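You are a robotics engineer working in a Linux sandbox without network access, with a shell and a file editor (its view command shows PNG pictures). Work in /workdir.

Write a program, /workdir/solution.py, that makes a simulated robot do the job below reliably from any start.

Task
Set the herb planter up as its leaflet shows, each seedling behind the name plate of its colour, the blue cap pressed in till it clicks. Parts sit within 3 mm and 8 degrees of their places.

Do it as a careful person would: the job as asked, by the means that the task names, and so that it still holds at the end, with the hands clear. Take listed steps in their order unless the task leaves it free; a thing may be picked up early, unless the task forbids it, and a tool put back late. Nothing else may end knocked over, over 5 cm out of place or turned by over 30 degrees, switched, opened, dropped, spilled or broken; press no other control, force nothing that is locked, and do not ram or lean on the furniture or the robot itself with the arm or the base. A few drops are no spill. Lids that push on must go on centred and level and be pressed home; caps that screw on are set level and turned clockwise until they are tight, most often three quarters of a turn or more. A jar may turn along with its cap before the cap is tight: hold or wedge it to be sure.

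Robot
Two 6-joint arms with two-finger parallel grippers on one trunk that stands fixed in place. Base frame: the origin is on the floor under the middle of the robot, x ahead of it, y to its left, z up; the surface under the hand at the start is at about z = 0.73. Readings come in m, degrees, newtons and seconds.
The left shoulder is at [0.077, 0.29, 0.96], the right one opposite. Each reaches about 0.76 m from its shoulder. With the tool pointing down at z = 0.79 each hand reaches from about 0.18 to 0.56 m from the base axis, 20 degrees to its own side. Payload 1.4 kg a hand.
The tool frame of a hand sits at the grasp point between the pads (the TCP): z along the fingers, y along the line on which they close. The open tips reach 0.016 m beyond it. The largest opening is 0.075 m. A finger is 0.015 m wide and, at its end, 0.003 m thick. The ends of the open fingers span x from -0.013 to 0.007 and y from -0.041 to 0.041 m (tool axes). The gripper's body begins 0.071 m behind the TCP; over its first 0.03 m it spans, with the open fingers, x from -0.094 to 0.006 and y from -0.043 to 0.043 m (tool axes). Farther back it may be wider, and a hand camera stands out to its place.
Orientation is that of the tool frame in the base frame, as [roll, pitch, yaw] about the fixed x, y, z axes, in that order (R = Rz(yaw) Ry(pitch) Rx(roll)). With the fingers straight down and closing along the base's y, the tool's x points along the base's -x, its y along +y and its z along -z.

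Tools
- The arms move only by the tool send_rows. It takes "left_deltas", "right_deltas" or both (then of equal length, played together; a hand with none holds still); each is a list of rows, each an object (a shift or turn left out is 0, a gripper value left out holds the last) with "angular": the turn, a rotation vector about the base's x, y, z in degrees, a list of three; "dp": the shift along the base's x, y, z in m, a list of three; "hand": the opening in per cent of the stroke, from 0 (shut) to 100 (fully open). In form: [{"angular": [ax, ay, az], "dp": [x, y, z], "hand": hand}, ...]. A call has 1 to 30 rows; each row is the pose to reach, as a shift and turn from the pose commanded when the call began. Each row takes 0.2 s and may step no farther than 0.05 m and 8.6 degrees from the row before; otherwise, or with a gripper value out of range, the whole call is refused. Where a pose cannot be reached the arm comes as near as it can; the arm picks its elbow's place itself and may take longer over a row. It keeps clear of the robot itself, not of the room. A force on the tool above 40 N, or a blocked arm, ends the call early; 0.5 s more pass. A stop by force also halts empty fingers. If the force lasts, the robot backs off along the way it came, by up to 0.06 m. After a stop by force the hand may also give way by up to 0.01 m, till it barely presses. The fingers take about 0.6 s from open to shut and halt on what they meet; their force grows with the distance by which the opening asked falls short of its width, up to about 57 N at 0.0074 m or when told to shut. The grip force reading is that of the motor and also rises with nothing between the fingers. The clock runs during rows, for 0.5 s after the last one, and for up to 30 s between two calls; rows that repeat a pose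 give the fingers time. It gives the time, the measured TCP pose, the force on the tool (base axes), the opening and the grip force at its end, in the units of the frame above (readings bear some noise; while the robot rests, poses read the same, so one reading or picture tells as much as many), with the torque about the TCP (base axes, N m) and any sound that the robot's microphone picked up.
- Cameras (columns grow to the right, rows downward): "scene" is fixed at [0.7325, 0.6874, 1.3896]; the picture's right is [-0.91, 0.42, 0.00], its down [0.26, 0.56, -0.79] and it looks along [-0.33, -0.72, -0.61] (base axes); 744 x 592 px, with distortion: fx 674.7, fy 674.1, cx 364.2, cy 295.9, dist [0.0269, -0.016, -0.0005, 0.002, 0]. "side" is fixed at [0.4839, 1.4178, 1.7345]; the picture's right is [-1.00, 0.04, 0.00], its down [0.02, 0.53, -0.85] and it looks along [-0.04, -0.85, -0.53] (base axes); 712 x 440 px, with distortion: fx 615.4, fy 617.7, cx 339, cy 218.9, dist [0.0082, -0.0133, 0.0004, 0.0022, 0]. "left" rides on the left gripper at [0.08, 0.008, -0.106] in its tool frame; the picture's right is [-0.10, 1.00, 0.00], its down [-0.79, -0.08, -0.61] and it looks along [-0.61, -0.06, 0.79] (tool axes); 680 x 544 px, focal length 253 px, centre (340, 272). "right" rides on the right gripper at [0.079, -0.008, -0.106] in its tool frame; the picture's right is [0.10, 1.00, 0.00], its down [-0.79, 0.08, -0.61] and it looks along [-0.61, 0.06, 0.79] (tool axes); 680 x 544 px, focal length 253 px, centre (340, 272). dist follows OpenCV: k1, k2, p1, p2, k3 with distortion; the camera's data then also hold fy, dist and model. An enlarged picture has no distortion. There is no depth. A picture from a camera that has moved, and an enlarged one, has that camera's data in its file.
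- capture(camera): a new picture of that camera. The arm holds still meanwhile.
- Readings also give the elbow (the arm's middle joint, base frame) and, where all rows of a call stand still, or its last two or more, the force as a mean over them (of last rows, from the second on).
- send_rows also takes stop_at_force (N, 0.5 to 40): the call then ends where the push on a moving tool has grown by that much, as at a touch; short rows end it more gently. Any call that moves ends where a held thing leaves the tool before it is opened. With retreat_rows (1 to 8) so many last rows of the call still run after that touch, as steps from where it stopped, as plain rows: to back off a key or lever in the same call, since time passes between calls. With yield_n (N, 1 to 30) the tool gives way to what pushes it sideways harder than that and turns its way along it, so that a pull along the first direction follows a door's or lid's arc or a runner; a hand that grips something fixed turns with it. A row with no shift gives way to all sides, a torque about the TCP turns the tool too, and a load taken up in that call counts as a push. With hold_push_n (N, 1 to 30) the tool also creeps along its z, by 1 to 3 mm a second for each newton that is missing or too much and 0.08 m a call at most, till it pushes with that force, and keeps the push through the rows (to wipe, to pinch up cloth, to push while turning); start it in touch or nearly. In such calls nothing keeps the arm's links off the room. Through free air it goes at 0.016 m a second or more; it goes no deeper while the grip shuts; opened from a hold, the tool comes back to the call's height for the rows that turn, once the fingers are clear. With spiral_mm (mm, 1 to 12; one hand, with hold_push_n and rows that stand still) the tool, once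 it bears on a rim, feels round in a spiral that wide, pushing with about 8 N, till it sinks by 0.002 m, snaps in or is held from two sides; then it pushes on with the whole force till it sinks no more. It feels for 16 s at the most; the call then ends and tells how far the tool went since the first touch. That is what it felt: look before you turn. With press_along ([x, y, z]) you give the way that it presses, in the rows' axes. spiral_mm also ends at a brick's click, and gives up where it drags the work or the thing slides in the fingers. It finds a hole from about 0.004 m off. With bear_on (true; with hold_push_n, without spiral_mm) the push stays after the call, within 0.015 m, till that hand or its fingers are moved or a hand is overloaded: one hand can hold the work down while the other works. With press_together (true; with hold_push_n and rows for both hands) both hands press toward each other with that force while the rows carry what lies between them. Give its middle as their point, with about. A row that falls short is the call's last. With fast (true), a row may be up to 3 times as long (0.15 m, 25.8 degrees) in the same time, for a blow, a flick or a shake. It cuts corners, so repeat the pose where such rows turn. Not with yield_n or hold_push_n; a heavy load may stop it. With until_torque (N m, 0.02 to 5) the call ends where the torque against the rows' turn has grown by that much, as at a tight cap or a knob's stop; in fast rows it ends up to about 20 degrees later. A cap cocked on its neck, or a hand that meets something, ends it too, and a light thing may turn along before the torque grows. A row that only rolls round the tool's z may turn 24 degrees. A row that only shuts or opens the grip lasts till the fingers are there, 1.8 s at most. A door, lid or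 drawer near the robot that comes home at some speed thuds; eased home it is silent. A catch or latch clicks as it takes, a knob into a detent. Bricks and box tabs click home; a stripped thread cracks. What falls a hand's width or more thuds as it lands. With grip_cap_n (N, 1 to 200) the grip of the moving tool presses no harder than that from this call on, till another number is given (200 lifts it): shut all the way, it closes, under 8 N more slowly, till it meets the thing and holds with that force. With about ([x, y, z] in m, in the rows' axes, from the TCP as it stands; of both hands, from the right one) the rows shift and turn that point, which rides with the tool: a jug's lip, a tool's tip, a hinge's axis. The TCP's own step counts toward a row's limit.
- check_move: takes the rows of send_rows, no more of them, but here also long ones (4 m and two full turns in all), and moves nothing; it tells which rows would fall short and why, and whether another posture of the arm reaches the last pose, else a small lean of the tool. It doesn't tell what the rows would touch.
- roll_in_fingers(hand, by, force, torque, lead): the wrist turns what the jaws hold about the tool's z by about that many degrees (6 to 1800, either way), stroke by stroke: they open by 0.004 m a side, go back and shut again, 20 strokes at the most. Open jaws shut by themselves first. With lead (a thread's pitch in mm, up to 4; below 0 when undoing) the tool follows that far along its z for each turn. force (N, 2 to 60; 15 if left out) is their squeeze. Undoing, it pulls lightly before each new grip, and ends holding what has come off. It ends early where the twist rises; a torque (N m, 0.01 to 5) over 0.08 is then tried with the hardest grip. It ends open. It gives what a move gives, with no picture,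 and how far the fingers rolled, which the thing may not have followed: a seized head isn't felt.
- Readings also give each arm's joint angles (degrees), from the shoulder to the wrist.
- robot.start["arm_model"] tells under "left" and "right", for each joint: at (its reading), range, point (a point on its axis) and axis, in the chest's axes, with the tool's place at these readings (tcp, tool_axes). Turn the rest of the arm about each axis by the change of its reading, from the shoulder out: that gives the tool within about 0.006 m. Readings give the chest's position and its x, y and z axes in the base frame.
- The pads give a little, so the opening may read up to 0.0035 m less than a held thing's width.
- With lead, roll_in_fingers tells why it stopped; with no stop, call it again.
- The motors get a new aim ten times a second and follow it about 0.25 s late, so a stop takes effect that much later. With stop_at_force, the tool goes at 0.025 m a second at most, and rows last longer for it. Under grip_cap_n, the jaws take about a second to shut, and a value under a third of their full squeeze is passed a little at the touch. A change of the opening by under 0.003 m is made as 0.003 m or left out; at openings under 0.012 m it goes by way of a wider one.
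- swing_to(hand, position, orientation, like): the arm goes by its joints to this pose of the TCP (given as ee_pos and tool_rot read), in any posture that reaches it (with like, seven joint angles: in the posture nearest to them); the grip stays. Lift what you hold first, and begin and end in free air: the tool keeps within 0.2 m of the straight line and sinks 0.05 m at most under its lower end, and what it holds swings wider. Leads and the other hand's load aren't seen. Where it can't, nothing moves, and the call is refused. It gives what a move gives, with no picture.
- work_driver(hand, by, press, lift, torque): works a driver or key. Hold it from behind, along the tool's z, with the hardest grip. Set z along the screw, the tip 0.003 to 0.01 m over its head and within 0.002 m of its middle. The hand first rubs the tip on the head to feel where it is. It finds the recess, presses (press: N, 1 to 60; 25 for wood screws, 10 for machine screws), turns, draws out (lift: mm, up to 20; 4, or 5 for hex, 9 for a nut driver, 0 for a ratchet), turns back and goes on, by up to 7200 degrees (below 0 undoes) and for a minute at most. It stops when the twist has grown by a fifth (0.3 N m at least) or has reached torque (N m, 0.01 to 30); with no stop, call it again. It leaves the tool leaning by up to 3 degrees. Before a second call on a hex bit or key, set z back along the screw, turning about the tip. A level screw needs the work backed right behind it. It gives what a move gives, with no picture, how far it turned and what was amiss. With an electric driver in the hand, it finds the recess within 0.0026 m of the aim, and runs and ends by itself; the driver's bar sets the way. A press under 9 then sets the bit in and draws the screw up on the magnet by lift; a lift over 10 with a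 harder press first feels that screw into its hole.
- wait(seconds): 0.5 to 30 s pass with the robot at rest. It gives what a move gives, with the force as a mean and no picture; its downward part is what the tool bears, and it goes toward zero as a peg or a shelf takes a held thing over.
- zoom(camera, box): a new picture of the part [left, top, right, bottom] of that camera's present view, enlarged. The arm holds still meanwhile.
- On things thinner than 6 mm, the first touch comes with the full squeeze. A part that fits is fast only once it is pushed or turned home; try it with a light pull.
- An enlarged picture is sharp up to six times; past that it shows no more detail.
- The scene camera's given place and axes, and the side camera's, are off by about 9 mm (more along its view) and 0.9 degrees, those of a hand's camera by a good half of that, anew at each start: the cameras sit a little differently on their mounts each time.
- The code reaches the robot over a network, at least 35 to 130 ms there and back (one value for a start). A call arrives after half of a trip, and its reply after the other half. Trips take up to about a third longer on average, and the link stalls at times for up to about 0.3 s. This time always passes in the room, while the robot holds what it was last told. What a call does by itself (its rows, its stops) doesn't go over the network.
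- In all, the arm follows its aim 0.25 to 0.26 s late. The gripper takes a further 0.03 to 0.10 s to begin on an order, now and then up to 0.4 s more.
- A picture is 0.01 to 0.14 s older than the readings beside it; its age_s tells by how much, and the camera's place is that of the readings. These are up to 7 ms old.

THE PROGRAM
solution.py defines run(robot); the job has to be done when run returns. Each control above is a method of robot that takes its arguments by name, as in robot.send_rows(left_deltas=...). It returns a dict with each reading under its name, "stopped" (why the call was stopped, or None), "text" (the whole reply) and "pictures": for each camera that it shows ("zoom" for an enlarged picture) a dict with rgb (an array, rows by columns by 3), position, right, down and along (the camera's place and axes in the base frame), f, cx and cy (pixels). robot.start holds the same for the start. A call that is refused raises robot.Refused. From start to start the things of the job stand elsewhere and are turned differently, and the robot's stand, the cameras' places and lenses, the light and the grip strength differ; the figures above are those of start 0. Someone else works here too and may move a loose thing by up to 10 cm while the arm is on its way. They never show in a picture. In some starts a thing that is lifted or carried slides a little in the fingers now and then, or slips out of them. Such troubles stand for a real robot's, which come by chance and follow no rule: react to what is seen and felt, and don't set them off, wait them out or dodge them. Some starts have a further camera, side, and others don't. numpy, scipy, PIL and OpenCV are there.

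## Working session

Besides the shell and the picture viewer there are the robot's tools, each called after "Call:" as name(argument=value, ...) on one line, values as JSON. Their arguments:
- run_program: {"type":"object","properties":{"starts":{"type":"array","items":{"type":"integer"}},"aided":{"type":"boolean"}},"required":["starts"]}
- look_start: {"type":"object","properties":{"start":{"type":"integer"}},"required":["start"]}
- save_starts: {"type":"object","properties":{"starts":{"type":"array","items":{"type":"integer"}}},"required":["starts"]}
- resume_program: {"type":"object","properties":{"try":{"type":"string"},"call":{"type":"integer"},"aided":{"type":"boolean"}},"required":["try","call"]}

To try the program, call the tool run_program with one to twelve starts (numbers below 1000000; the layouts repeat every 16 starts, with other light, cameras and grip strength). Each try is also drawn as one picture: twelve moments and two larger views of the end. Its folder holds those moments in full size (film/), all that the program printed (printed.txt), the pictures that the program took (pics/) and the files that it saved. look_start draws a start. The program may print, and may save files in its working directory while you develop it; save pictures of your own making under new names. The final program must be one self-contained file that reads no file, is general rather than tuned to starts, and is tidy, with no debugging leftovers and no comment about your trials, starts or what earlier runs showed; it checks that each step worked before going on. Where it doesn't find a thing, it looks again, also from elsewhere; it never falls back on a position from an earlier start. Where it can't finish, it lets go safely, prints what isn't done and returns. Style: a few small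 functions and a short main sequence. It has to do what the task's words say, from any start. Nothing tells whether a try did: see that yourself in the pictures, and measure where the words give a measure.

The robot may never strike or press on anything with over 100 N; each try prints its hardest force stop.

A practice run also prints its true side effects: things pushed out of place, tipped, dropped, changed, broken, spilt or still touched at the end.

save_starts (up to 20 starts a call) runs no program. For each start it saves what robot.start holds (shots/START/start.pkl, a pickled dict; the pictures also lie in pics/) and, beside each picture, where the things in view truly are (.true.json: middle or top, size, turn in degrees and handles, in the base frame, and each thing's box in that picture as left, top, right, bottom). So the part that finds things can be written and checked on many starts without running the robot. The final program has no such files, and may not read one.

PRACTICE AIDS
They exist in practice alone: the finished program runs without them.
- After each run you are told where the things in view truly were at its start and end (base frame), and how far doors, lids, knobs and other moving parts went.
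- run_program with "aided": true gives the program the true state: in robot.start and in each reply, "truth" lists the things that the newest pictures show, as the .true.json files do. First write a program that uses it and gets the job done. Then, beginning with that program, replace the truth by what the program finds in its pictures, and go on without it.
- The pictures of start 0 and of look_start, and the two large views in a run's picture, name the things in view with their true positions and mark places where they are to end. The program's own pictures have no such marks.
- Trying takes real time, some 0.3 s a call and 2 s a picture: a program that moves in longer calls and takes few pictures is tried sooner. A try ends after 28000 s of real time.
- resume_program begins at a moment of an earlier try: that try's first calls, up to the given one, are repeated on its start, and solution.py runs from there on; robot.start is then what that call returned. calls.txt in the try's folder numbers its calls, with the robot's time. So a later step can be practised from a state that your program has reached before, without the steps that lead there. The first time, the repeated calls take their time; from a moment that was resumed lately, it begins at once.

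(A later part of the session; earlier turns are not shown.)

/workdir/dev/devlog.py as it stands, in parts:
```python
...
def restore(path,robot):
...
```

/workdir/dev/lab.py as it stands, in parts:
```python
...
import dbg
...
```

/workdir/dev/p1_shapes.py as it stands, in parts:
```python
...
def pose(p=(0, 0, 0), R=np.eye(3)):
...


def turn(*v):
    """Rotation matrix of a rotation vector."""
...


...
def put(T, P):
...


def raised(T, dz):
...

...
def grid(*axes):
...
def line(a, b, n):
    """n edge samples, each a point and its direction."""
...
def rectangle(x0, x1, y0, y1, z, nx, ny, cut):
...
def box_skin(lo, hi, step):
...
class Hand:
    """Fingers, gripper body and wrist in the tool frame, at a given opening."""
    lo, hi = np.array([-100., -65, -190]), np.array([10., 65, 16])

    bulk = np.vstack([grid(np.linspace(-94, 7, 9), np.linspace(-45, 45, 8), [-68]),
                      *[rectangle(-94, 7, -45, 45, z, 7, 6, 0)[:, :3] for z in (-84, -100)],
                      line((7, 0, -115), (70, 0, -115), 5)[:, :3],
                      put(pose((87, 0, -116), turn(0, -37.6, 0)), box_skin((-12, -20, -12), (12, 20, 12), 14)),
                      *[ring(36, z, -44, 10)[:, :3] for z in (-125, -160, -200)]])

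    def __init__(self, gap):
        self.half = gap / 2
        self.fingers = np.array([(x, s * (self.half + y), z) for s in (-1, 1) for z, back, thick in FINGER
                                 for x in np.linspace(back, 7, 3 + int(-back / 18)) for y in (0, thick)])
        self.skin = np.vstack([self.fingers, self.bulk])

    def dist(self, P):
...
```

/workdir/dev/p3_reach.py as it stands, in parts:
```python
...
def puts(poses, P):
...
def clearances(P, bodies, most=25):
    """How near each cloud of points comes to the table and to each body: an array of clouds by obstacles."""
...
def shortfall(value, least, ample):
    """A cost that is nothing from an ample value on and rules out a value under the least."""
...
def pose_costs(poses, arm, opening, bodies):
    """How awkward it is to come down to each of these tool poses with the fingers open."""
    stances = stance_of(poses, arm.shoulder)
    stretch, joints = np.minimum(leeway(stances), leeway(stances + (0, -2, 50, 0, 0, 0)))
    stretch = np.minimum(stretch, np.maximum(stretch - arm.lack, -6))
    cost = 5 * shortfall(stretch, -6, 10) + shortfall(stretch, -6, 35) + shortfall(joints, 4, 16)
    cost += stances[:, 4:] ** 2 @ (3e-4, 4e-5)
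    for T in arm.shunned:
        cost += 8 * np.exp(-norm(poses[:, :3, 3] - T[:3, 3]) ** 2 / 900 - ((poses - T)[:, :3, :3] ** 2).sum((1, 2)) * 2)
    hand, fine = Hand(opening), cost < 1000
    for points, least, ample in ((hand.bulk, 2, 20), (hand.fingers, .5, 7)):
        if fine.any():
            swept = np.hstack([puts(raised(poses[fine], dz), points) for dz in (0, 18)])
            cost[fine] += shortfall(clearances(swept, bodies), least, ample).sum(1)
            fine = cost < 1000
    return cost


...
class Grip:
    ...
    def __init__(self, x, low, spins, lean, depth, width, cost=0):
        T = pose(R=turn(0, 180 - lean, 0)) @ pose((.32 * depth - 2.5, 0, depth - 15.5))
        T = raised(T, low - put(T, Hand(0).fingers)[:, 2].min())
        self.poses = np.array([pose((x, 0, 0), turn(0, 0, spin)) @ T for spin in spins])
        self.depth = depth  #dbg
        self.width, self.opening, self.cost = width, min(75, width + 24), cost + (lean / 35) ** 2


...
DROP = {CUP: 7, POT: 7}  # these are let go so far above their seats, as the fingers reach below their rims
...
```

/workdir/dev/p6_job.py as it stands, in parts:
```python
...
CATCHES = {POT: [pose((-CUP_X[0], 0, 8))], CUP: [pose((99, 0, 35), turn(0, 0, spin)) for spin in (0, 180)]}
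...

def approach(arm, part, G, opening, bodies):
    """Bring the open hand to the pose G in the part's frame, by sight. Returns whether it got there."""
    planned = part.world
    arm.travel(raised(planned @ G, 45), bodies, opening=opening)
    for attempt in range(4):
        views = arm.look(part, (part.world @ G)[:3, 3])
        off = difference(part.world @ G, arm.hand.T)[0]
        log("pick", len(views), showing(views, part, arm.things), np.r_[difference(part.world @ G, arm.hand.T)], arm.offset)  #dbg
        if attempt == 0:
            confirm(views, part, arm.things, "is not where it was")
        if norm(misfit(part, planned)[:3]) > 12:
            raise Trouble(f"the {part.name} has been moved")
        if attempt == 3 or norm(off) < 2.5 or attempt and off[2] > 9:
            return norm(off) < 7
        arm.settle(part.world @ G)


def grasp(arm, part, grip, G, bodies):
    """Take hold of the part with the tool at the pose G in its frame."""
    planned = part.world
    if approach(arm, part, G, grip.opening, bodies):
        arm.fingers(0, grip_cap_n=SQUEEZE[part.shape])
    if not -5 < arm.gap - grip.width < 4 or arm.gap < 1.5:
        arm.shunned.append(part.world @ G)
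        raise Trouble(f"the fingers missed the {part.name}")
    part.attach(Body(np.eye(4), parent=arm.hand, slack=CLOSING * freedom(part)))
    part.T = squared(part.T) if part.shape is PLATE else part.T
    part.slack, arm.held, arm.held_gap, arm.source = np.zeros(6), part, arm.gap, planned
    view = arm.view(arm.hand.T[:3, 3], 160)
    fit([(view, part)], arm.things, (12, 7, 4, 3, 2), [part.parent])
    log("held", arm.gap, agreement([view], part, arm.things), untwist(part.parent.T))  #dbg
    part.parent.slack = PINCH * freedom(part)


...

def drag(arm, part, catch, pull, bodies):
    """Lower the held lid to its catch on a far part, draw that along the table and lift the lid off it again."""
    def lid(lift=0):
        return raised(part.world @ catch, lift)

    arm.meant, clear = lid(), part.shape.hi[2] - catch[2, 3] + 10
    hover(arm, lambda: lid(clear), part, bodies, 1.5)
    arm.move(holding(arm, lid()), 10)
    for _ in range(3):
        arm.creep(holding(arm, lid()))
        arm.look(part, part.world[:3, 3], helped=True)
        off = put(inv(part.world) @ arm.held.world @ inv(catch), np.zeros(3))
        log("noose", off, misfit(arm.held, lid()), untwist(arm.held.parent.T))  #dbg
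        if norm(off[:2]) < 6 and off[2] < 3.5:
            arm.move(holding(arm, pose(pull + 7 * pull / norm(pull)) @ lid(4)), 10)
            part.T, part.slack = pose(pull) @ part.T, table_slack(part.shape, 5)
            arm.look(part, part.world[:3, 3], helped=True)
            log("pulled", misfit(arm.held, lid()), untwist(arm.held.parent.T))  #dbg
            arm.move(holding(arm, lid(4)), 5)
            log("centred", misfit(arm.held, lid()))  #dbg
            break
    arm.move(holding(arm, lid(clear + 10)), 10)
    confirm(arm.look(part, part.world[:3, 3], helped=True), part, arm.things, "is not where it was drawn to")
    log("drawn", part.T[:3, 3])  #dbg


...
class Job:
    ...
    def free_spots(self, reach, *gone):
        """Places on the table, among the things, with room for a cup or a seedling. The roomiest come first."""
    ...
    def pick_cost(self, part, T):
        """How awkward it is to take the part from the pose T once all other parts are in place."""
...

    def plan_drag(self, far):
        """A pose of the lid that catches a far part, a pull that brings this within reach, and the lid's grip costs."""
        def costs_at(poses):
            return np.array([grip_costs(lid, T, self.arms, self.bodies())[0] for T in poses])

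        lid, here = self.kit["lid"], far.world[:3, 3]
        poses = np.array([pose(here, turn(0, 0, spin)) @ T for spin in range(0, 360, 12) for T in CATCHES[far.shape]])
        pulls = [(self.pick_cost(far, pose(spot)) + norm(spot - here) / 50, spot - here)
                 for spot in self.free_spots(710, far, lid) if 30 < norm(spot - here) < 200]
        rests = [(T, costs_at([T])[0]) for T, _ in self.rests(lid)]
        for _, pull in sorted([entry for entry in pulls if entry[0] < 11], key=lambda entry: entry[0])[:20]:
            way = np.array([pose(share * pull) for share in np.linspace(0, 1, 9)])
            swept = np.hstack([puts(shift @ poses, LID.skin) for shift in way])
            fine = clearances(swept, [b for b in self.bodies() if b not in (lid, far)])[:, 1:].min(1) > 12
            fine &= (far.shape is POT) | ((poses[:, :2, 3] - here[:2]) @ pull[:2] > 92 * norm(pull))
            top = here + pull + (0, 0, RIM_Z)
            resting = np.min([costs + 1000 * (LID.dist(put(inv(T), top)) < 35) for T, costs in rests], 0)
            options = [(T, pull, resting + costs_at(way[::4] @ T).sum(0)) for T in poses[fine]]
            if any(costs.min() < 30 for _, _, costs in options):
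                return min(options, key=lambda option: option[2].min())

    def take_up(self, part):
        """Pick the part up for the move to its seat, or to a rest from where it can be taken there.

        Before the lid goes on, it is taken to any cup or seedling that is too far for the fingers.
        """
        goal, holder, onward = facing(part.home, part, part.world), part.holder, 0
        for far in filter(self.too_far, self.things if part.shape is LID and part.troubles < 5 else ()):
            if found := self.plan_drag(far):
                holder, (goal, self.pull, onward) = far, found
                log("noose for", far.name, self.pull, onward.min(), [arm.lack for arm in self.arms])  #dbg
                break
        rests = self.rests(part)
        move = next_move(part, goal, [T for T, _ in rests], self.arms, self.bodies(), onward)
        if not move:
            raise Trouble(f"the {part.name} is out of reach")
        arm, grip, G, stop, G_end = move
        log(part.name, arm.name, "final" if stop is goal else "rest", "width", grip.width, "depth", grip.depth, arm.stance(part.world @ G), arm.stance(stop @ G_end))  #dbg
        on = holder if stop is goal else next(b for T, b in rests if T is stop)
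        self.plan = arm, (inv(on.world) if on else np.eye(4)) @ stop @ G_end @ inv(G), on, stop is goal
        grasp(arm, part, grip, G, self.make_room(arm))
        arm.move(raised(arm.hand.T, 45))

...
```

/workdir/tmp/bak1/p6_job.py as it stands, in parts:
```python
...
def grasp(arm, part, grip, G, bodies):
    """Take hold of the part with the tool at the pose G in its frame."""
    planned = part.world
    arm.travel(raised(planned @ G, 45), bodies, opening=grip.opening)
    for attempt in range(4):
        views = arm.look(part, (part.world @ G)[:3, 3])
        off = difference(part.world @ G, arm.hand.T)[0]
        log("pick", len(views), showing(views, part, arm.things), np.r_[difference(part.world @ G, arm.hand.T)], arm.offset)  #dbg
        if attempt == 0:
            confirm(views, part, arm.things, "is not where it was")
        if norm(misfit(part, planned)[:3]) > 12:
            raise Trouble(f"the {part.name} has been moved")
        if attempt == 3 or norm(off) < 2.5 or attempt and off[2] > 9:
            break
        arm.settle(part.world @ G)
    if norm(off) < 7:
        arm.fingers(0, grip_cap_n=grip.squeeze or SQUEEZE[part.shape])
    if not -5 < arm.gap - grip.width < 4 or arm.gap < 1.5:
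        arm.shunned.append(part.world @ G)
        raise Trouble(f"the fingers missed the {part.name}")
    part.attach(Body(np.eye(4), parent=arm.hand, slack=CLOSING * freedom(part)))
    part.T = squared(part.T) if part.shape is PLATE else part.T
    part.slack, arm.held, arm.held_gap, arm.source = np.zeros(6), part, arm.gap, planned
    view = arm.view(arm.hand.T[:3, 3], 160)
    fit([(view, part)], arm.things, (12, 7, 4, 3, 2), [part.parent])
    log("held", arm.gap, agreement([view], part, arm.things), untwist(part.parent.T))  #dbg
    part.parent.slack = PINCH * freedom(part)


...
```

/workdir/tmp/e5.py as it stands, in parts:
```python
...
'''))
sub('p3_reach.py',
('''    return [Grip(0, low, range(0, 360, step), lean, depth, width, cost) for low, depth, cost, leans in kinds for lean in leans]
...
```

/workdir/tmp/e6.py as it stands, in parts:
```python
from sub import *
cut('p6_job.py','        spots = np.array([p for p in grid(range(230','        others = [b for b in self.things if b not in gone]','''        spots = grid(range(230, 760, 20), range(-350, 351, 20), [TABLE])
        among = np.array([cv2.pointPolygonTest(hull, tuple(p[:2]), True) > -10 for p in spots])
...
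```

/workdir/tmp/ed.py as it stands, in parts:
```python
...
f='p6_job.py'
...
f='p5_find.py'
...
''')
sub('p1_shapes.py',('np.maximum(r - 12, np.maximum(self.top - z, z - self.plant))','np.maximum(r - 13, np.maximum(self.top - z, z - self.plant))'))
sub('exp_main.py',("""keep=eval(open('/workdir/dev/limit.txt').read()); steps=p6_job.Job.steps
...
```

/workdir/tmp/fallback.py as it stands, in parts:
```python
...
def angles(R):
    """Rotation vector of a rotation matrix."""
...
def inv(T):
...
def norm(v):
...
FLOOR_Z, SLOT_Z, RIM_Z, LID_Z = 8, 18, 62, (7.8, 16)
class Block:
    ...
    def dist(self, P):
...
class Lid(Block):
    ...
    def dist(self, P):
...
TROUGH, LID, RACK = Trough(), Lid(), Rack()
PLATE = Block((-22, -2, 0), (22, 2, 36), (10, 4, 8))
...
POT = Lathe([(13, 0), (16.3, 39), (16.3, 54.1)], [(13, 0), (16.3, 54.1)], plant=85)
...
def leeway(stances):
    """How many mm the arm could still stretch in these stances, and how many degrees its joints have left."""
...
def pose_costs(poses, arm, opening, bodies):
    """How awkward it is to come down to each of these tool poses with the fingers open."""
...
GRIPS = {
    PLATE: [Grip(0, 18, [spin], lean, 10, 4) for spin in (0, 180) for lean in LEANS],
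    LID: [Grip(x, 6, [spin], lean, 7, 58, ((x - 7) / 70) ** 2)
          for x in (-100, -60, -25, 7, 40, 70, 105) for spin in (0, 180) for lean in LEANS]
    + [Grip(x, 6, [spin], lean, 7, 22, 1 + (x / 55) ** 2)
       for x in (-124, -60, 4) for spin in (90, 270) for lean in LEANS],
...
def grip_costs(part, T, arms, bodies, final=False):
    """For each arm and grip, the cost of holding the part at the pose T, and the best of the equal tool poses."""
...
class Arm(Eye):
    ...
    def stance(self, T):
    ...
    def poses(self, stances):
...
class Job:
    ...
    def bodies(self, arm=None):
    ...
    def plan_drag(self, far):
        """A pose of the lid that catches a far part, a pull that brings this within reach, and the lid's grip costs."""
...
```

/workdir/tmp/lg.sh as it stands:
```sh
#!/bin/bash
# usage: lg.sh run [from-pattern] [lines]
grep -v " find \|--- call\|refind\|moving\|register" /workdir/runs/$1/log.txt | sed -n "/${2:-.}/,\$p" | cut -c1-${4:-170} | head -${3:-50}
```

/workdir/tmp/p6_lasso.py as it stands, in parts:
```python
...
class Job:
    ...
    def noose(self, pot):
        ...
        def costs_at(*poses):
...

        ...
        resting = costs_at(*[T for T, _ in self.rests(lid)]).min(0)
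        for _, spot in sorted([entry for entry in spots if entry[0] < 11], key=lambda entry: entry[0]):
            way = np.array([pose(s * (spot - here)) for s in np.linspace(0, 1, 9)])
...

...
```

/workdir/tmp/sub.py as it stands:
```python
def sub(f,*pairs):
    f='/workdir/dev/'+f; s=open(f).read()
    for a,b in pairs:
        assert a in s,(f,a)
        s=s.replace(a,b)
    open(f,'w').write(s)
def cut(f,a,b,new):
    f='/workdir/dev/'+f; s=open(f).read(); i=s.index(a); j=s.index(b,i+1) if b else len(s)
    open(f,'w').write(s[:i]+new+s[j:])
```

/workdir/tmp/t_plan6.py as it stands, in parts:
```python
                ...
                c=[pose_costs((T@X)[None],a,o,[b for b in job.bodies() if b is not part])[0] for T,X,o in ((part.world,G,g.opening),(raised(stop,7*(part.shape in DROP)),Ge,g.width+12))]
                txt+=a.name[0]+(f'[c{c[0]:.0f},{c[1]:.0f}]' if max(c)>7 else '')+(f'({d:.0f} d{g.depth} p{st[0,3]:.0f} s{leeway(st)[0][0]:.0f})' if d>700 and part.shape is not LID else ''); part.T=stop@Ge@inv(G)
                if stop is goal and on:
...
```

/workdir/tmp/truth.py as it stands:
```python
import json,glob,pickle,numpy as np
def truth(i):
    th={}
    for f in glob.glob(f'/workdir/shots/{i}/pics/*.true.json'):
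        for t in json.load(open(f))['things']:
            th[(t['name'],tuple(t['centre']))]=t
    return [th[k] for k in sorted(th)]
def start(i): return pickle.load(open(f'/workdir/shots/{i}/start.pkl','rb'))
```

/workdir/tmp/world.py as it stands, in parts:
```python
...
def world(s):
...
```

```bash
cd /workdir/tmp; mkdir -p bak4; cp ../dev/p*.py bak4/; python3 - <<'E'
from sub import *
sub('p6_job.py',
("key=lambda entry: entry[0])[:20]:","key=lambda entry: entry[0]):"),
("for spin in range(0, 360, 12) for T in CATCHES[far.shape]])","for spin in range(0, 360, 12) for T in CATCHES[far.shape]])"),
("def approach(arm, part, G, opening, bodies):","def approach(arm, part, grip, G, bodies):"),
("bodies, opening=opening)\n    for attempt in range(4):","bodies, opening=grip.opening)\n    for attempt in range(4):"),
("            return norm(off) < 7\n","            return norm(off) < min(7, grip.depth + 1)\n"),
("if approach(arm, part, G, grip.opening, bodies):","if approach(arm, part, grip, G, bodies):"),
)
sub('p3_reach.py',
("        self.depth = depth  #dbg\n        self.width, self.opening, self.cost = width, min(75, width + 24), cost + (lean / 35) ** 2",
 "        self.depth, self.width, self.opening, self.cost = depth, width, min(75, width + 24), cost + (lean / 35) ** 2"),
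("((hand.bulk, 2, 20),","((hand.bulk, 7, 22),"),
)
E
(python3 t_plan6.py a 0 1 2 3 4 5 6 7 > pa1.txt 2>&1 &  python3 t_plan6.py b 8 9 10 11 12 13 14 15 > pb1.txt 2>&1; wait); cat pa1.txt pb1.txt
```

```text
0 l r l | r | r | r | l l l(708 d9 p122 s11) | r l r | 4s
1 l l l | ll | r | l | l l l | r r r | 10s
2 l r l | r | r | r | l l l(714 d9 p120 s13) | r r l | 5s
3 l l l | llNOOSE(731 pull[-63.  96.] x110 c8)rest0/10l | r | l | l l l | r r l | 34s
4 r r r | l | r | r | l l l | r r r | 4s
5 l r r | rlNOOSE(753 pull[-96. 112.] x76 c7)rest1/10rl | r | r | l l l | r r l | 48s
6 l r l | r | r | r | r l l(730 d6 p118 s4) | r l r | 6s
7 l r l | NONE(lid [646. -62.]) | r | r | l l l | r r r | 11s
8 r l r | l | r | r | l l r | r r r | 4s
9 l l l | l | r | l | l l l | r l r | 4s
10 l l l | ll | r | l | l l l | r r r(712 d6 p122 s10) | 9s
11 l l l | l | r | l | l l l | r r r(709 d9 p120 s19) | 5s
12 l l l | l | r | l | l l l | r r l | 5s
13 l r l | rrNOOSE(742 pull[-57. -29.] x45 c4)rest0/10r | l | r | l l r | l r r | 46s
14 l l l | ll | r | r | l l l | r r r(717 d6 p121 s10) | 9s
15 r l l | rNOOSE(746 pull[-63. -29.] x46 c6)rest1/10r | r | r | l l l | l r r | 37s
```

```bash
cd /workdir/tmp; python3 - <<'E'
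from sub import *
sub('p3_reach.py',("((hand.bulk, 7, 22),","((hand.bulk, 2, 20),"))
sub('p1_shapes.py',
("""    bulk = np.vstack([grid(np.linspace(-94, 7, 9), np.linspace(-45, 45, 8), [-68]),
                      *[rectangle(-94, 7, -45, 45, z, 7, 6, 0)[:, :3] for z in (-84, -100)],
                      line((7, 0, -115), (70, 0, -115), 5)[:, :3],
                      put(pose((87, 0, -116), turn(0, -37.6, 0)), box_skin((-12, -20, -12), (12, 20, 12), 14)),
""","""    bulk = np.vstack([grid(np.linspace(-94, 7, 9), np.linspace(-45, 45, 8), [-68]),
                      *[rectangle(-94, 7, -45, 45, z, 16, 14, 0)[:, :3] for z in (-68, -84, -100)],
                      line((7, 0, -115), (70, 0, -115), 10)[:, :3],
                      put(pose((87, 0, -116), turn(0, -37.6, 0)), box_skin((-12, -20, -12), (12, 20, 12), 7)),
"""))
s=open('t_plan6.py').read()
s=s.replace("                txt+=a.name[0]+","""                hb=Hand(0).bulk
                for T,X in ((part.world,G),(raised(stop,7*(part.shape in DROP)),Ge)):
                    bs=[b for b in job.bodies() if b is not part]; cl=np.min([clearances(puts(raised(T@X,dz)[None],hb),bs)[0] for dz in range(0,46,5)],0)
                    if cl.min()<10: txt+='{'+(['table']+[b.name or 'wall' for b in bs])[cl.argmin()]+f' {cl.min():.0f}'+'}'
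                txt+=a.name[0]+""")
open('t_plan6.py','w').write(s)
E
(python3 t_plan6.py a 0 1 2 3 4 5 6 7 > pa1.txt 2>&1 &  python3 t_plan6.py b 8 9 10 11 12 13 14 15 > pb1.txt 2>&1; wait); cat pa1.txt pb1.txt
```

```text
0 l r l | r | {dipstick 10}r | r | l l l(708 d9 p122 s11) | r l r | 7s
1 l l l | ll | r | l | l l l | r r r | 13s
2 l r l | r | r | r | l l l(714 d9 p120 s13) | r r l | 6s
3 l l l | l | r | l | l l l | r r r(731 d6 p116 s9) | 6s
4 r r r | l | r | r | l l l | r r r | 6s
5 l r r | rlNOOSE(753 pull[-116.   92.] x110 c15)rest0/8rl | r | r | l l l | r r l | 37s
6 l r l | r | {dipstick 4}r | r | r l {table 7}l(730 d6 p116 s9) | r l r | 7s
7 l r l | {basil seedling 3}rl | r | r | l l l | r r r | 11s
8 r l r | l | r | r | l l r | r r r | 6s
9 l l l | l | r | l | l l l | r l r | 7s
10 l l l | ll | r | l | l l l | r r {lid 8}r(712 d9 p120 s15) | 10s
11 l l l | l | r | l | l l l | r r r(709 d9 p120 s19) | 6s
12 l l l | l | r | l | l l l | r r l | 6s
13 l r l | rrNOOSE(742 pull[-57. -29.] x45 c3)rest0/10r | r | r | l l r | l r r | 47s
14 l l l | ll | r | l | l l l | r r r(717 d6 p121 s10) | 9s
15 r l l | rNOOSE(746 pull[-63. -29.] x46 c6)rest1/10r | r | r | l l l | l r r | 37s
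```

```bash
cd /workdir/tmp; python3 - <<'E'
from sub import *
sub('p3_reach.py',("""    for points, least, ample in ((hand.bulk, 2, 20), (hand.fingers, .5, 7)):
        if fine.any():
            swept = np.hstack([puts(raised(poses[fine], dz), points) for dz in (0, 18)])
            cost[fine] += shortfall(clearances(swept, bodies), least, ample).sum(1)
""","""    for points, least, tight, ample in ((hand.bulk, 2, 10, 20), (hand.fingers, .5, 1, 7)):
        if fine.any():
            room = clearances(np.hstack([puts(raised(poses[fine], dz), points) for dz in (0, 18)]), bodies)
            cost[fine] += shortfall(room, least, ample).sum(1) + 4 * shortfall(room[:, 1:], least, tight).sum(1)
"""))
E
(python3 t_plan6.py a 0 1 2 3 4 5 6 7 > pa1.txt 2>&1 &  python3 t_plan6.py b 8 9 10 11 12 13 14 15 > pb1.txt 2>&1; wait); cat pa1.txt pb1.txt
```

```text
0 l r l | r | {dipstick 10}r | r | l l l(708 d9 p122 s11) | r l r | 7s
1 l l l | ll | r | l | l l l | r r r | 14s
2 l r l | r | r | r | l l l(714 d9 p120 s13) | r r l | 7s
3 l l l | l | r | l | l l l | r r r(731 d6 p116 s9) | 6s
4 r r r | l | r | r | l l l | r r r | 6s
5 l r r | rlNOOSE(753 pull[-116.   92.] x110 c26)rest0/8rl | r | r | l l l | r r l | 44s
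6 l r l | r | {wall 10}r | r | r l {table 7}l(730 d6 p116 s9) | r l r | 8s
7 l r l | {chives seedling 6}r[c14,0]r | r | r | l l l | r r r | 14s
8 r l r | l | r | r | l l r | r r r | 6s
9 l l l | l | r | l | l l l | r l r | 7s
10 l l l | ll | r | l | l l l | r r r(712 d6 p122 s10) | 12s
11 l l l | l | r | l | l l l | r r r(709 d9 p120 s19) | 6s
12 l l l | l | r | l | l l l | r r l | 7s
13 l r l | rrNOOSE(742 pull[-57. -29.] x45 c3)rest0/10r | r | r | l l r | l r r | 57s
14 l l l | ll | r | l | l l l | r r r(717 d6 p121 s10) | 11s
15 r l l | rNOOSE(746 pull[-63. -29.] x46 c6)rest1/10r | r | r | l l l | l r r | 37s
```

```bash
cd /workdir/tmp; cat > t_n5b.py <<'E'
from world import *
job=world(5); job.arms[1].lack=17
for b in job.things:
    if b.shape is PLATE: b.T=b.home
far=job.kit['chives seedling']; lid=job.kit['lid']
T,pull,costs=job.plan_drag(far)
a,k=np.unravel_index(costs.argmin(),costs.shape); arm=job.arms[a]; g=GRIPS[LID][k]; G=g.poses[0]
print(pull,costs.min(),arm.name,g.width,np.sort(costs.ravel())[:6])
bs=[b for b in job.bodies() if b is not lid]; names=['table']+[b.name or 'wall' for b in bs]
for s in (0,.5,1):
    H=pose(s*pull)@T@G; h=Hand(g.opening)
    print(s,arm.stance(H),leeway(arm.stance(H)),pose_costs(H[None],arm,g.opening,bs))
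    for P in (h.bulk,h.fingers): print('  ',{n:round(float(v),1) for n,v in zip(names,clearances(puts(H[None],P),bs)[0]) if v<20})
E
python3 t_n5b.py
```

```text
[-116.   92.    0.] 26.26956208718121 left 58 [  26.3 3011.8 3012.1 4008.1 4023.3 5008.4]
0 [-19.9 573.8 -45.  142.5  18.   22. ] (np.float64(7.185015242078634), np.float64(51.98121786285919)) [2.9]
   {}
   {'table': 14.0}
0.5 [-17.2 504.1 -45.  143.3  19.6  24.2] (np.float64(76.02358828095146), np.float64(50.36562069415801)) [2.9]
   {'cup 3': 7.4}
   {'table': 14.0}
1 [-13.7 436.  -45.  144.3  21.7  27.3] (np.float64(143.01758927790797), np.float64(48.28298343104663)) [13.2]
   {'cup 3': 2.6}
   {'table': 14.0}
```

```bash
cd /workdir/tmp; python3 - <<'E'
from sub import *
cut('p6_job.py','    def plan_drag(self, far):','    def take_up(','''    def plan_drag(self, far):
        """A pose of the lid that catches a far part, a pull that brings this within reach, and the lid's grip costs."""
        def costs_at(T):
            return grip_costs(lid, T, self.arms, self.bodies())[0]

        lid, here, least, best = self.kit["lid"], far.world[:3, 3], 50, None
        poses = np.array([pose(here, turn(0, 0, spin)) @ T for spin in range(0, 360, 12) for T in CATCHES[far.shape]])
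        catching, rests = np.array([costs_at(T) for T in poses]), [(T, costs_at(T)) for T, _ in self.rests(lid)]
        pulls = [(self.pick_cost(far, pose(spot)) + norm(spot - here) / 50, spot - here)
                 for spot in self.free_spots(710, far, lid) if 30 < norm(spot - here) < 200]
        for after, pull in sorted([entry for entry in pulls if entry[0] < 11 and rests], key=lambda entry: entry[0]):
            way = np.array([pose(share * overdrawn(pull)) for share in np.linspace(0, 1, 9)])
            swept = np.hstack([puts(shift @ poses, LID.skin) for shift in way])
            fine = clearances(swept, [b for b in self.bodies() if b not in (lid, far)])[:, 1:].min(1) > 12
            fine &= (far.shape is POT) | ((poses[:, :2, 3] - here[:2]) @ pull[:2] > 92 * norm(pull))
            top = here + pull + (0, 0, RIM_Z)
            resting = np.min([costs + 1000 * (LID.dist(put(inv(T), top)) < 35) for T, costs in rests], 0)
            for T, costs in zip(poses[fine], resting + catching[fine]):
                if after + costs.min() < least:
                    costs = costs + np.max([costs_at(shift @ T) for shift in way[2::2]], 0)
                    if after + costs.min() < least:
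                        least, best = after + costs.min(), (T, pull, costs)
        return best

''')
sub('p6_job.py',("def drag(arm, part,",'''def overdrawn(pull):
    """The lid goes a little farther than the part that it draws, as its catch is loose."""
    return pull + 7 * pull / norm(pull)


def drag(arm, part,'''),("pose(pull + 7 * pull / norm(pull)) @ lid(4)","pose(overdrawn(pull)) @ lid(4)"))
E
(python3 t_plan6.py a 5 3  > pa1.txt 2>&1 &  python3 t_plan6.py b 13 15 > pb1.txt 2>&1; wait); cat pa1.txt pb1.txt; cat > t_pd.py <<'E'
import sys,time; sys.path.insert(0,'/workdir/dev')
from p6_job import *
import devlog
for p in sys.argv[1:]:
    job=devlog.restore(p,None)
    for far in filter(job.too_far,job.things):
        t=time.time(); f=job.plan_drag(far)
        print(p,far.name,f and (f[1].round(),f[2].min().round(1),angles(f[0]).round()),round(time.time()-t))
E
python3 t_pd.py ../runs/058_start271/cp190.pkl ../runs/051_start207/cp199.pkl ../runs/052_start223/cp186.pkl
```

```text
5 l r r | {cup 1 6}lNOOSE(753 pull[-96. 112.] x110 c6)rest0/10rl | r | r | l l l | r r l | 47s
3 l l l | l | r | l | l l l | r r r(731 d6 p116 s9) | 6s
13 l r l | rrNOOSE(742 pull[-57. -29.] x45 c3)rest0/10r | r | r | l l r | l r r | 103s
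15 r l l | rNOOSE(746 pull[-83. -89.] x46 c4)rest1/10r | r | r | l l r | l r r | 64s
../runs/058_start271/cp190.pkl cup 3 (array([-83., -51.,  -0.]), np.float64(4.6), array([  -0.,   -0., -144.])) 50
../runs/051_start207/cp199.pkl cup 3 (array([-67., -52.,  -0.]), np.float64(4.4), array([  -0.,   -0., -144.])) 50
../runs/052_start223/cp186.pkl cup 1 (array([-65., -49.,  -0.]), np.float64(4.4), array([  -0.,   -0., -144.])) 56
```

```bash
cd /workdir/tmp; python3 - <<'E'
from sub import *
sub('p3_reach.py',("((hand.bulk, 2, 10, 20),","((hand.bulk, 2, 12, 20),"))
E
cat t_end.py t_placed.py; ./lg.sh 058_start263 "\] cup 1 " 100 200 2>/dev/null || (cd ..; tmp/lg.sh 058_start263 "\] cup 1 " 100 200)
```

```text
import re,glob,sys,numpy as np
np.set_printoptions(suppress=True,precision=1,linewidth=200)
R={}; H=dict(plate=36,seedling=52,cup=44,lid=16,cap=20,dipstick=68)
for f in sorted(glob.glob('/workdir/runs/0*/log.txt')):
    run=f.split('/')[-2]
    if not int(sys.argv[1])<=int(run[:3])<=int(sys.argv[2]): continue
    if 'is set up' not in open(f.replace('log','printed')).read(): continue
    for l in open(f):
        if '] end ' in l:
            for n,v in re.findall(r' ([a-z][a-z 0-9]+) \[([^\]]+)\]',l):
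                k=[k for k in H if k in n][0]; p=np.array(v.split(),float)
                R.setdefault(k,[]).append((np.hypot(*p[:2]),np.hypot(p[0]+H[k]*np.radians(p[4]),p[1]-H[k]*np.radians(p[3])),p[2],np.linalg.norm(p[3:])))
for k,r in R.items():
    A=np.array(r); print(k,len(A),*[np.percentile(np.abs(A),q,axis=0) for q in (50,90,100)],'mean z',A[:,2].mean().round(1))
import re,glob,sys,numpy as np
np.set_printoptions(suppress=True,precision=1,linewidth=200)
def vec(s): return np.array(s.split(),float)
R={}
for f in sorted(glob.glob('/workdir/runs/0*/log.txt')):
    run=f.split('/')[-2]
    if not int(sys.argv[1])<=int(run[:3])<=int(sys.argv[2]): continue
    part=None
    for l in open(f):
        m=re.match(r'\[\d+ \d+s\] (.*?) (left|right) (final|rest) width',l)
        if m: part=m[1] if m[3]=='final' else None; n=0
        v=re.findall(r'\[([-\d. nan]+)\]',l[l.find(']')+1:])
        if '] hover' in l: h=vec(v[0]); n+=1
        if '] lower' in l: lo=vec(v[0])
        if '] placed' in l and part:
            k=[k for k in ('plate','seedling','cup','lid','cap','dipstick') if k in part][0]
            p=vec(v[1]); R.setdefault(k,[]).append((np.hypot(*h[:2]),np.hypot(*lo[:2]),np.hypot(*p[:2]),p[2],np.hypot(*p[3:5]),n,run))
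for k in ('cup','seedling','lid'):
    A=np.array([r[:6] for r in R[k]]); print(k,len(A))
    for q in (50,80,90,97,100): print(q,np.percentile(np.abs(A),q,axis=0))
    print(np.corrcoef(A[:,:3].T)[2])
print([ (round(r[2],1),r[6]) for r in R['seedling'] if r[2]>2])
[60 692s] cup 1 left final width 51.40 depth 9 [ -0.2 479.1 -10.6 178.8  -0.6   0.6] [-31.4 470.8  24.5 179.   -0.7  53.4]
[61 699s] pick 2 0.90 [ 5.4 -1.  52.4 -0.3 -0.7 -0.1] [ 0.9  4.9 -2.4  0.7  0.8  0.1]
[62 706s] pick 2 0.89 [ 0.9  0.2 -1.1 -0.4 -0.6  0.2] [ 1.1  3.4 -2.6  0.2  1.1 -0. ]
[62 712s] held 48.20 0.81 [-0.1  0.3 -0.   0.3  0.1 -0. ]
[63 732s] hover [-1.6 -4.4 14.9 -0.2 -1.4 -0.2] 1.05 [86. 84. 68. 84. 81.] [ 0.1  0.5  2.3  0.2 -2.2 -0. ]
[64 747s] hover [ 0.1  1.9  2.7  0.5 -0.3 -0.3] 1.03 [91. 84. 51. 88. 73.] [ 0.2  0.3  2.2  0.1 -2.1 -0.1]
[65 762s] hover [ 0.4 -0.4 -1.1 -0.1  0.1  0.2] 1.03 [85. 78. 78. 86. 78.] [ 0.2  0.4  2.3  0.2 -2.2 -0.1]
[65 767s] lowering [ 0.1 -0.2  1.5 -0.  -0.1  0.3]
[65 767s] lower 5.00 [ 0.1 -0.2  1.5 -0.  -0.1  0.3]
[66 776s] placed [ 94. 108.  98. 100.  97.] [ 0.9  0.4  0.2 -0.1 -0.1  0. ]
[66 777s] cup 2 left final width 51.40 depth 9 [-14.2 512.7  -4.9 161.2  -0.5  -1.3] [-32.5 469.5  30.3 168.1  14.   50.9]
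[67 783s] pick 2 0.91 [ 1.5 -1.2 51.7 -0.5 -0.2 -0.4] [ 0.9  2.5 -2.9  0.5  0.6  0. ]
[68 789s] pick 2 0.98 [ 0.9 -0.   0.2 -0.1  0.1 -0.1] [ 1.   3.5 -2.7  0.7  0.8  0.1]
[68 795s] held 48.40 0.38 [-0.  -0.6 -0.  -0.3 -0.   0.1]
[69 814s] hover [-1.5 -4.5 20.6 -1.2  0.5 -0.1] 1.04 [97. 93. 84. 83. 82.] [-4.9  0.7 -2.   0.4 -0.9  0.5]
[70 829s] hover [ 2.7  1.2  2.8  0.6 -0.7 -0.5] 1.03 [101.  98.  83.  82.  80.] [-4.9  0.7 -2.   0.3 -0.9  0.5]
[71 840s] hover [0.4 0.8 1.8 0.6 0.  0.1] 1.04 [101. 100.  82.  79.  61.] [-4.8  0.7 -2.1  0.  -0.8  0.6]
[71 845s] lowering [ 0.  -0.8  0.8  0.4 -0.2  0.2]
[71 845s] lower 12.00 [ 0.  -0.8  0.8  0.4 -0.2  0.2]
[72 854s] placed [102. 104.  99. 103.  85.] [ 0.9 -0.1  0.2 -0.1  0.  -0. ]
[72 855s] thyme seedling right final width 32 depth 9 [ 20.4 363.9  -7.  165.5  -1.9  -2.8] [ 34.  484.8  32.  165.5  -1.5  -1.3]
[73 865s] pick 2 0.98 [ 0.3  5.7 46.6 -0.5 -0.3  0.3] [ 1.9 -6.6  3.  -3.1  2.1  1.1]
[74 874s] pick 2 1.00 [ 0.4 -1.2 -0.4 -0.3  0.1 -0.5] [ 1.7 -5.6  2.6 -3.   1.9  0.9]
[74 878s] held 31.40 1.06 [-0.2 -0.8 -0.1 -0.1  0.2  0.2]
[75 897s] hover [ 0.6  0.4 17.3 -0.6  0.3  0.1] 1.01 [ 98. 107. 104.  10. 108.] [ 0.  -0.8 -0.6  0.   0.1  0.1]
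[76 909s] hover [-0.2 -1.  -1.3 -0.3  0.2 -0.1] 1.01 [ 95. 106. 104.  16. 106.] [ 0.  -0.8 -0.7 -0.   0.   0.1]
[76 914s] lowering [ 0.3  0.5  3.2  0.4 -0.1  0.1]
[76 916s] lowering [-0.5  0.2 -1.1  0.2  0.1  0.1]
[76 916s] lower 7.00 [-0.5  0.2 -1.1  0.2  0.1  0.1]
[77 926s] placed [84. 84. 93. nan 87.] [ 0.1 -0.1  0.2  0.   0.3  0. ]
[77 927s] basil seedling right final width 32 depth 9 [  9.  376.7 -15.3 146.8  -3.   -1.8] [ 43.1 505.9  23.6 146.9  -4.1  -3.3]
[78 938s] pick 2 1.01 [-6.8 -3.6 53.2  0.2 -1.  -0.1] [  1.6 -11.3   2.5  -3.9   2.    0.6]
[79 943s] pick 2 1.07 [ 1.3  0.3  1.4 -0.4  0.6 -0.4] [ 1.6 -9.3  3.7 -3.3  2.3  0.8]
[79 948s] held 31.40 1.05 [ 0.  -0.7 -0.  -0.   0.  -0. ]
[80 962s] hover [ 2.7  0.7  8.5 -1.   1.1  0.3] 1.05 [103. 108. 105. 101. 105.] [ 3.9 -0.6  3.8  0.4  0.5  0. ]
[81 974s] hover [-1.7 -0.5 -4.6 -0.4  0.6 -0.4] 1.07 [102. 100. 107. 102. 108.] [ 4.  -0.6  3.6  0.5  0.4 -0.1]
[82 983s] hover [ 0.4  0.5  0.5 -0.   0.1  0.2] 1.06 [104.  99. 107.  98. 106.] [ 4.  -0.6  3.5  0.4  0.4 -0. ]
[82 987s] lowering [ 0.8 -0.   4.6  0.2 -0.2  0.1]
[82 988s] lowering [ 0.3 -0.   1.2  0.2 -0.3  0.1]
[82 988s] lower 0.00 [ 0.3 -0.   1.2  0.2 -0.3  0.1]
[83 998s] placed [80. 85. 88. 94. 98.] [ 0.8 -2.1  0.9 -1.5  0.2  0. ]
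[83 999s] chives seedling right final width 32 depth 9 [ 14.  503.9  -5.7 157.8  -1.    3.1] [ 38.9 493.6  33.  157.8  -0.8   4. ]
[84 1005s] pick 2 1.01 [-9.7 -3.6 52.7  0.7 -0.  -0.4] [ 1.5 -8.4  2.4 -3.4  2.   0.5]
[85 1010s] pick 2 1.07 [ 2.4  1.6  1.2  0.2 -0.1  0. ] [ 1.4 -7.4  2.8 -3.2  1.9  0.5]
[86 1014s] pick 2 1.07 [-2.  -1.   0.  -0.1  0.5 -0.2] [ 1.4 -7.   2.9 -3.1  1.9  0.5]
[86 1017s] held 31.40 1.05 [ 0.1 -0.2 -0.  -0.   0.1 -0. ]
[87 1030s] hover [-0.1  2.3 17.  -0.9  0.8  2.1] 1.06 [100. 102. 107.  nan 105.] [ 0.7 -0.4 -2.1 -0.8  0.4 -2.1]
[88 1039s] hover [-0.3 -0.4 -1.5  0.1  0.2 -0.2] 1.06 [103.  99. 104.  nan 103.] [ 0.7 -0.4 -2.2 -0.8  0.4 -2.1]
[88 1043s] lowering [ 0.4  0.2  4.6 -0.  -0.1  0.3]
[88 1044s] lowering [ 0.3  0.5 -0.1 -0.1 -0.   0.3]
[88 1044s] lower 7.00 [ 0.3  0.5 -0.1 -0.1 -0.   0.3]
[89 1053s] placed [71. 74. 88. nan 85.] [ 1.1 -1.4  1.6 -0.8  0.2 -0. ]
[90 1063s] end basil plate [ 0.3 -0.1 -0.9  0.2 -0.2  0.3] chives plate [ 0.7  0.5 -0.7  0.7 -0.6  0. ] thyme plate [ 0.4 -0.1 -0.3  0.2 -0.2  0.4] lid [ 0.6 -0.4 -0.3 -0.1  0.1 -0. ] cap [-0.2 -0.1  
```

```bash
cd /workdir; ls shots/0 shots/0/pics 2>/dev/null | head -20; f=$(find shots/0 -name "*.true.json" | head -1); head -c 1500 $f; ls runs/*/versus.pkl | tail -5; cd tmp; python3 t_placed.py 52 58; python3 t_end.py 52 58
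```

```text
shots/0:
pics
start.pkl

shots/0/pics:
000_left.json
000_left.png
000_left.true.json
000_right.json
000_right.png
000_right.true.json
000_scene.json
000_scene.png
000_scene.true.json
000_side.json
000_side.png
000_side.true.json
{"time_s": 0.0, "things": [{"name": "planter lid", "centre": [0.541, -0.115, 0.738], "size": [0.27, 0.058, 0.016], "yaw": 41.0, "tilt": 0, "foot_top_z": [0.73, 0.746], "box": [254, 216, 333, 260]}, {"name": "growing cup", "centre": [0.648, 0.197, 0.752], "size": [0.051, 0.051, 0.044], "yaw": 88.0, "tilt": 0, "foot_top_z": [0.73, 0.774], "box": [241, 289, 262, 314]}, {"name": "basil seedling", "centre": [0.34, -0.168, 0.772], "size": [0.032, 0.032, 0.085], "yaw": 163.0, "tilt": 0, "foot_top_z": [0.73, 0.815], "box": [358, 212, 369, 231]}, {"name": "basil name plate", "centre": [0.321, 0.049, 0.754], "size": [0.044, 0.004, 0.036], "yaw": -138.0, "tilt": 0, "foot_top_z": [0.736, 0.772], "box": [371, 254, 383, 270]}, {"name": "growing cup", "centre": [0.548, 0.158, 0.752], "size": [0.051, 0.051, 0.044], "yaw": -19.0, "tilt": 0, "foot_top_z": [0.73, 0.774], "box": [282, 278, 302, 302]}, {"name": "chives seedling", "centre": [0.415, -0.271, 0.772], "size": [0.032, 0.032, 0.085], "yaw": -166.0, "tilt": 0, "foot_top_z": [0.73, 0.815], "box": [331, 187, 342, 213]}, {"name": "chives name plate", "centre": [0.432, 0.15, 0.754], "size": [0.044, 0.004, 0.036], "yaw": -138.0, "tilt": 0, "foot_top_z": [0.736, 0.772], "box": [331, 278, 344, 294]}, {"name": "growing cup", "centre": [0.712, 0.023, 0.752], "size": [0.051, 0.051, 0.044], "yaw": 175.0, "tilt": 0, "foot_top_z": [0.73, 0.774], "box": [223, 251, 243, 272]}, {"name": "thyme seedling", "centre": [0.284, -0.136, 0.772], "size": [0.032,runs/044_start182/versus.pkl
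runs/044_start183/versus.pkl
runs/044_start184/versus.pkl
runs/044_start188/versus.pkl
runs/044_start191/versus.pkl
cup 47
50 [0.9 0.6 0.8 0.1 0.2 3. ]
80 [1.5 1.  0.9 0.1 0.3 3. ]
90 [1.7 1.3 1.  0.2 0.3 4. ]
97 [2.  1.9 1.2 0.2 0.4 4. ]
100 [2.1 2.1 1.3 0.3 1.2 5. ]
[0.1 0.3 1. ]
seedling 48
50 [1.  0.7 1.5 1.9 1.5 2. ]
80 [1.6 1.4 2.2 2.3 2.  3. ]
90 [1.7 1.8 2.5 2.5 2.5 3. ]
97 [1.9 2.  3.4 2.9 2.7 4. ]
100 [2.1 2.5 3.6 3.2 2.9 4. ]
[0.  0.4 1. ]
lid 26
50 [0.9 0.7 0.6 0.1 0.1 3. ]
80 [1.2 1.1 0.8 0.2 0.2 5. ]
90 [2.3 1.4 1.  0.5 0.3 5. ]
97 [3.3 2.2 1.7 3.5 1.5 5.8]
100 [3.4 2.6 3.1 3.5 1.6 8. ]
[ 0.6 -0.1  1. ]
[(np.float64(2.4), '052_start199'), (np.float64(3.1), '052_start200'), (np.float64(3.3), '052_start223'), (np.float64(2.2), '053_start213'), (np.float64(2.3), '053_start229'), (np.float64(2.7), '054_start240'), (np.float64(2.1), '054_start243'), (np.float64(2.2), '054_start248'), (np.float64(3.6), '054_start248'), (np.float64(2.4), '054_start250'), (np.float64(2.1), '054_start250'), (np.float64(3.5), '058_start261'), (np.float64(2.2), '058_start263')]
plate 48 [0.5 0.5 0.5 0.7] [1.  1.  0.7 1.4] [1.3 1.3 0.9 1.9] mean z -0.5
lid 16 [0.7 0.7 0.2 0.3] [1.  1.  0.5 0.4] [1.1 1.2 0.5 0.5] mean z -0.2
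cap 16 [0.3 0.2 0.2 0.3] [0.4 0.4 0.3 0.5] [0.4 0.4 0.4 0.6] mean z 0.2
dipstick 16 [1.2 0.9 0.3 0.6] [1.9 1.2 0.5 0.9] [1.9 1.3 0.5 1.1] mean z 0.3
cup 48 [0.7 0.7 0.2 0.2] [1.4 1.2 0.3 0.4] [2.  1.8 0.5 0.5] mean z 0.2
seedling 48 [1.3 1.  1.2 1.3] [2.6 1.9 3.2 2.8] [3.8 3.  3.5 3.1] mean z 1.6
```

View /workdir/runs/058_start263/o089.jpg

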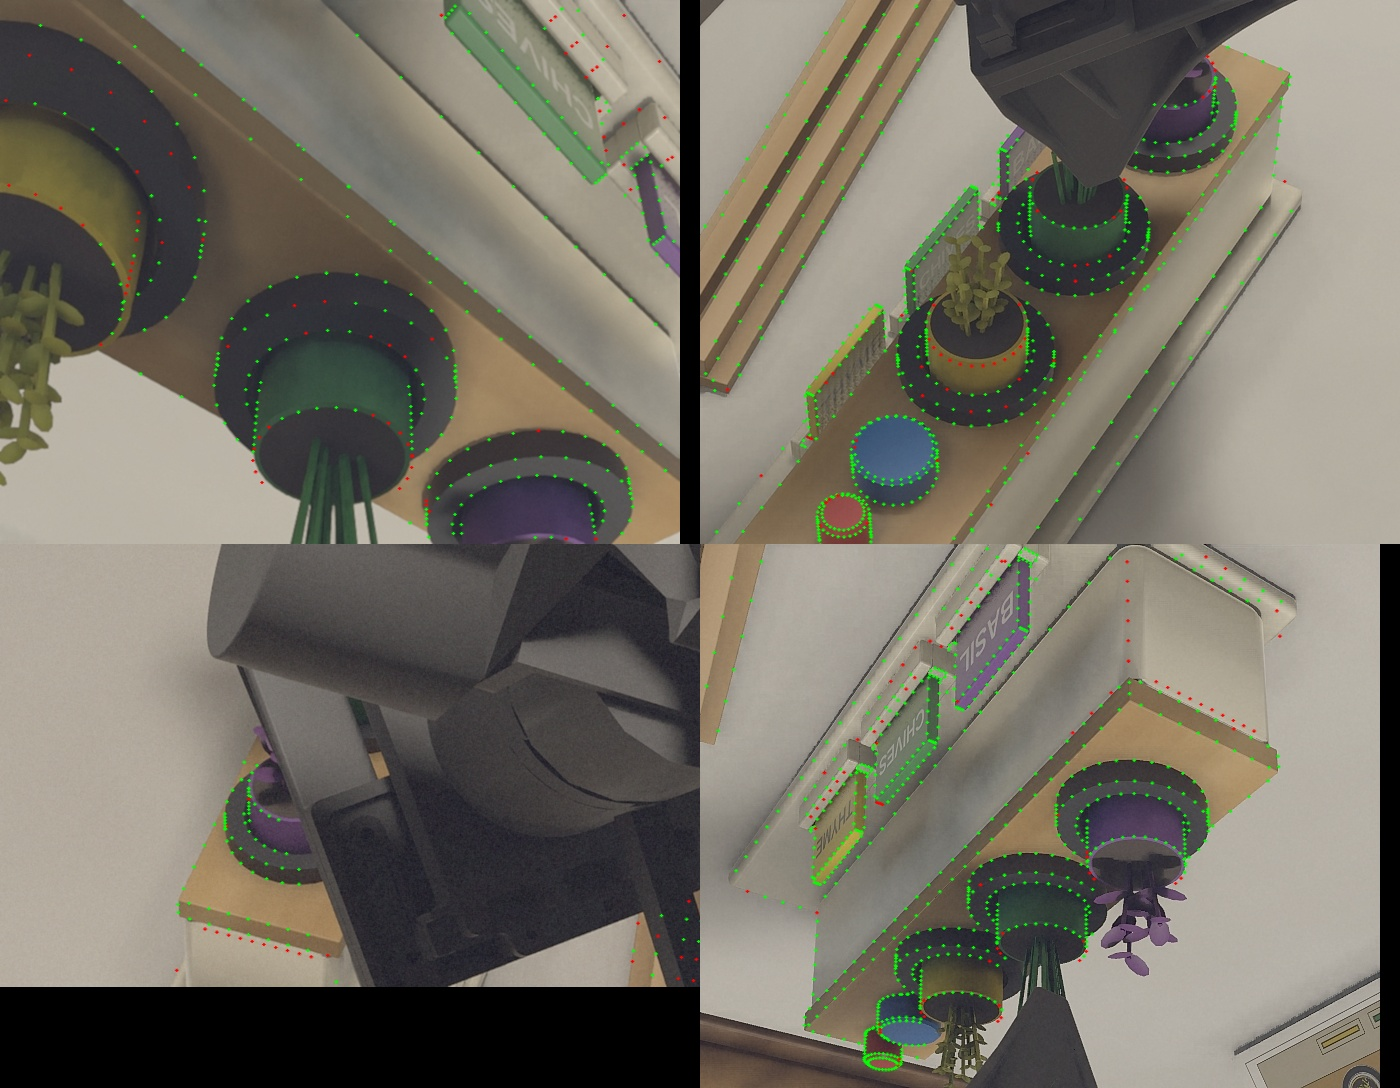

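```bash
cd /workdir; ls runs/058_start263/pics | tail -24; grep -n "" runs/058_start263/calls.txt | tail -22 | cut -c1-150
```

```text
764_zoom.json
764_zoom.png
765_zoom.json
765_zoom.png
766_zoom.json
766_zoom.png
775_right.json
775_right.png
776_zoom.json
776_zoom.png
777_zoom.json
777_zoom.png
778_zoom.json
778_zoom.png
779_zoom.json
779_zoom.png
781_zoom.json
781_zoom.png
782_zoom.json
782_zoom.png
783_zoom.json
783_zoom.png
785_zoom.json
785_zoom.png
717:717 757.2 s zoom
718:718 757.3 s zoom
719:719 757.5 s zoom
720:720 757.6 s zoom
721:721 760.8 s send_rows
722:722 761.8 s send_rows
723:723 763.0 s send_rows
724:724 764.9 s send_rows
725:725 766.0 s wait
726:726 767.1 s wait
727:727 768.2 s wait
728:728 768.3 s capture
729:729 768.4 s zoom
730:730 768.5 s zoom
731:731 768.6 s zoom
732:732 768.7 s zoom
733:733 774.2 s send_rows
734:734 774.4 s zoom
735:735 774.5 s zoom
736:736 774.6 s zoom
737:737 775.7 s wait
738:738 775.8 s zoom
```

```bash
cd /workdir/runs/058_start263/pics; python3 -c "
import cv2,numpy as np
a=cv2.imread('776_zoom.png'); b=cv2.imread('777_zoom.png')
print(a.shape,b.shape)
A=cv2.resize(a[250:520,190:480],None,fx=2.6,fy=2.6,interpolation=cv2.INTER_CUBIC)
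B=cv2.resize(b[140:410,180:470],None,fx=2.6,fy=2.6,interpolation=cv2.INTER_CUBIC)
im=np.hstack([A,B]); im=(255*(im/255.)**.65).astype(np.uint8)
cv2.imwrite('/workdir/tmp/v.png',im)"
```

```text
(544, 680, 3) (590, 744, 3)
```

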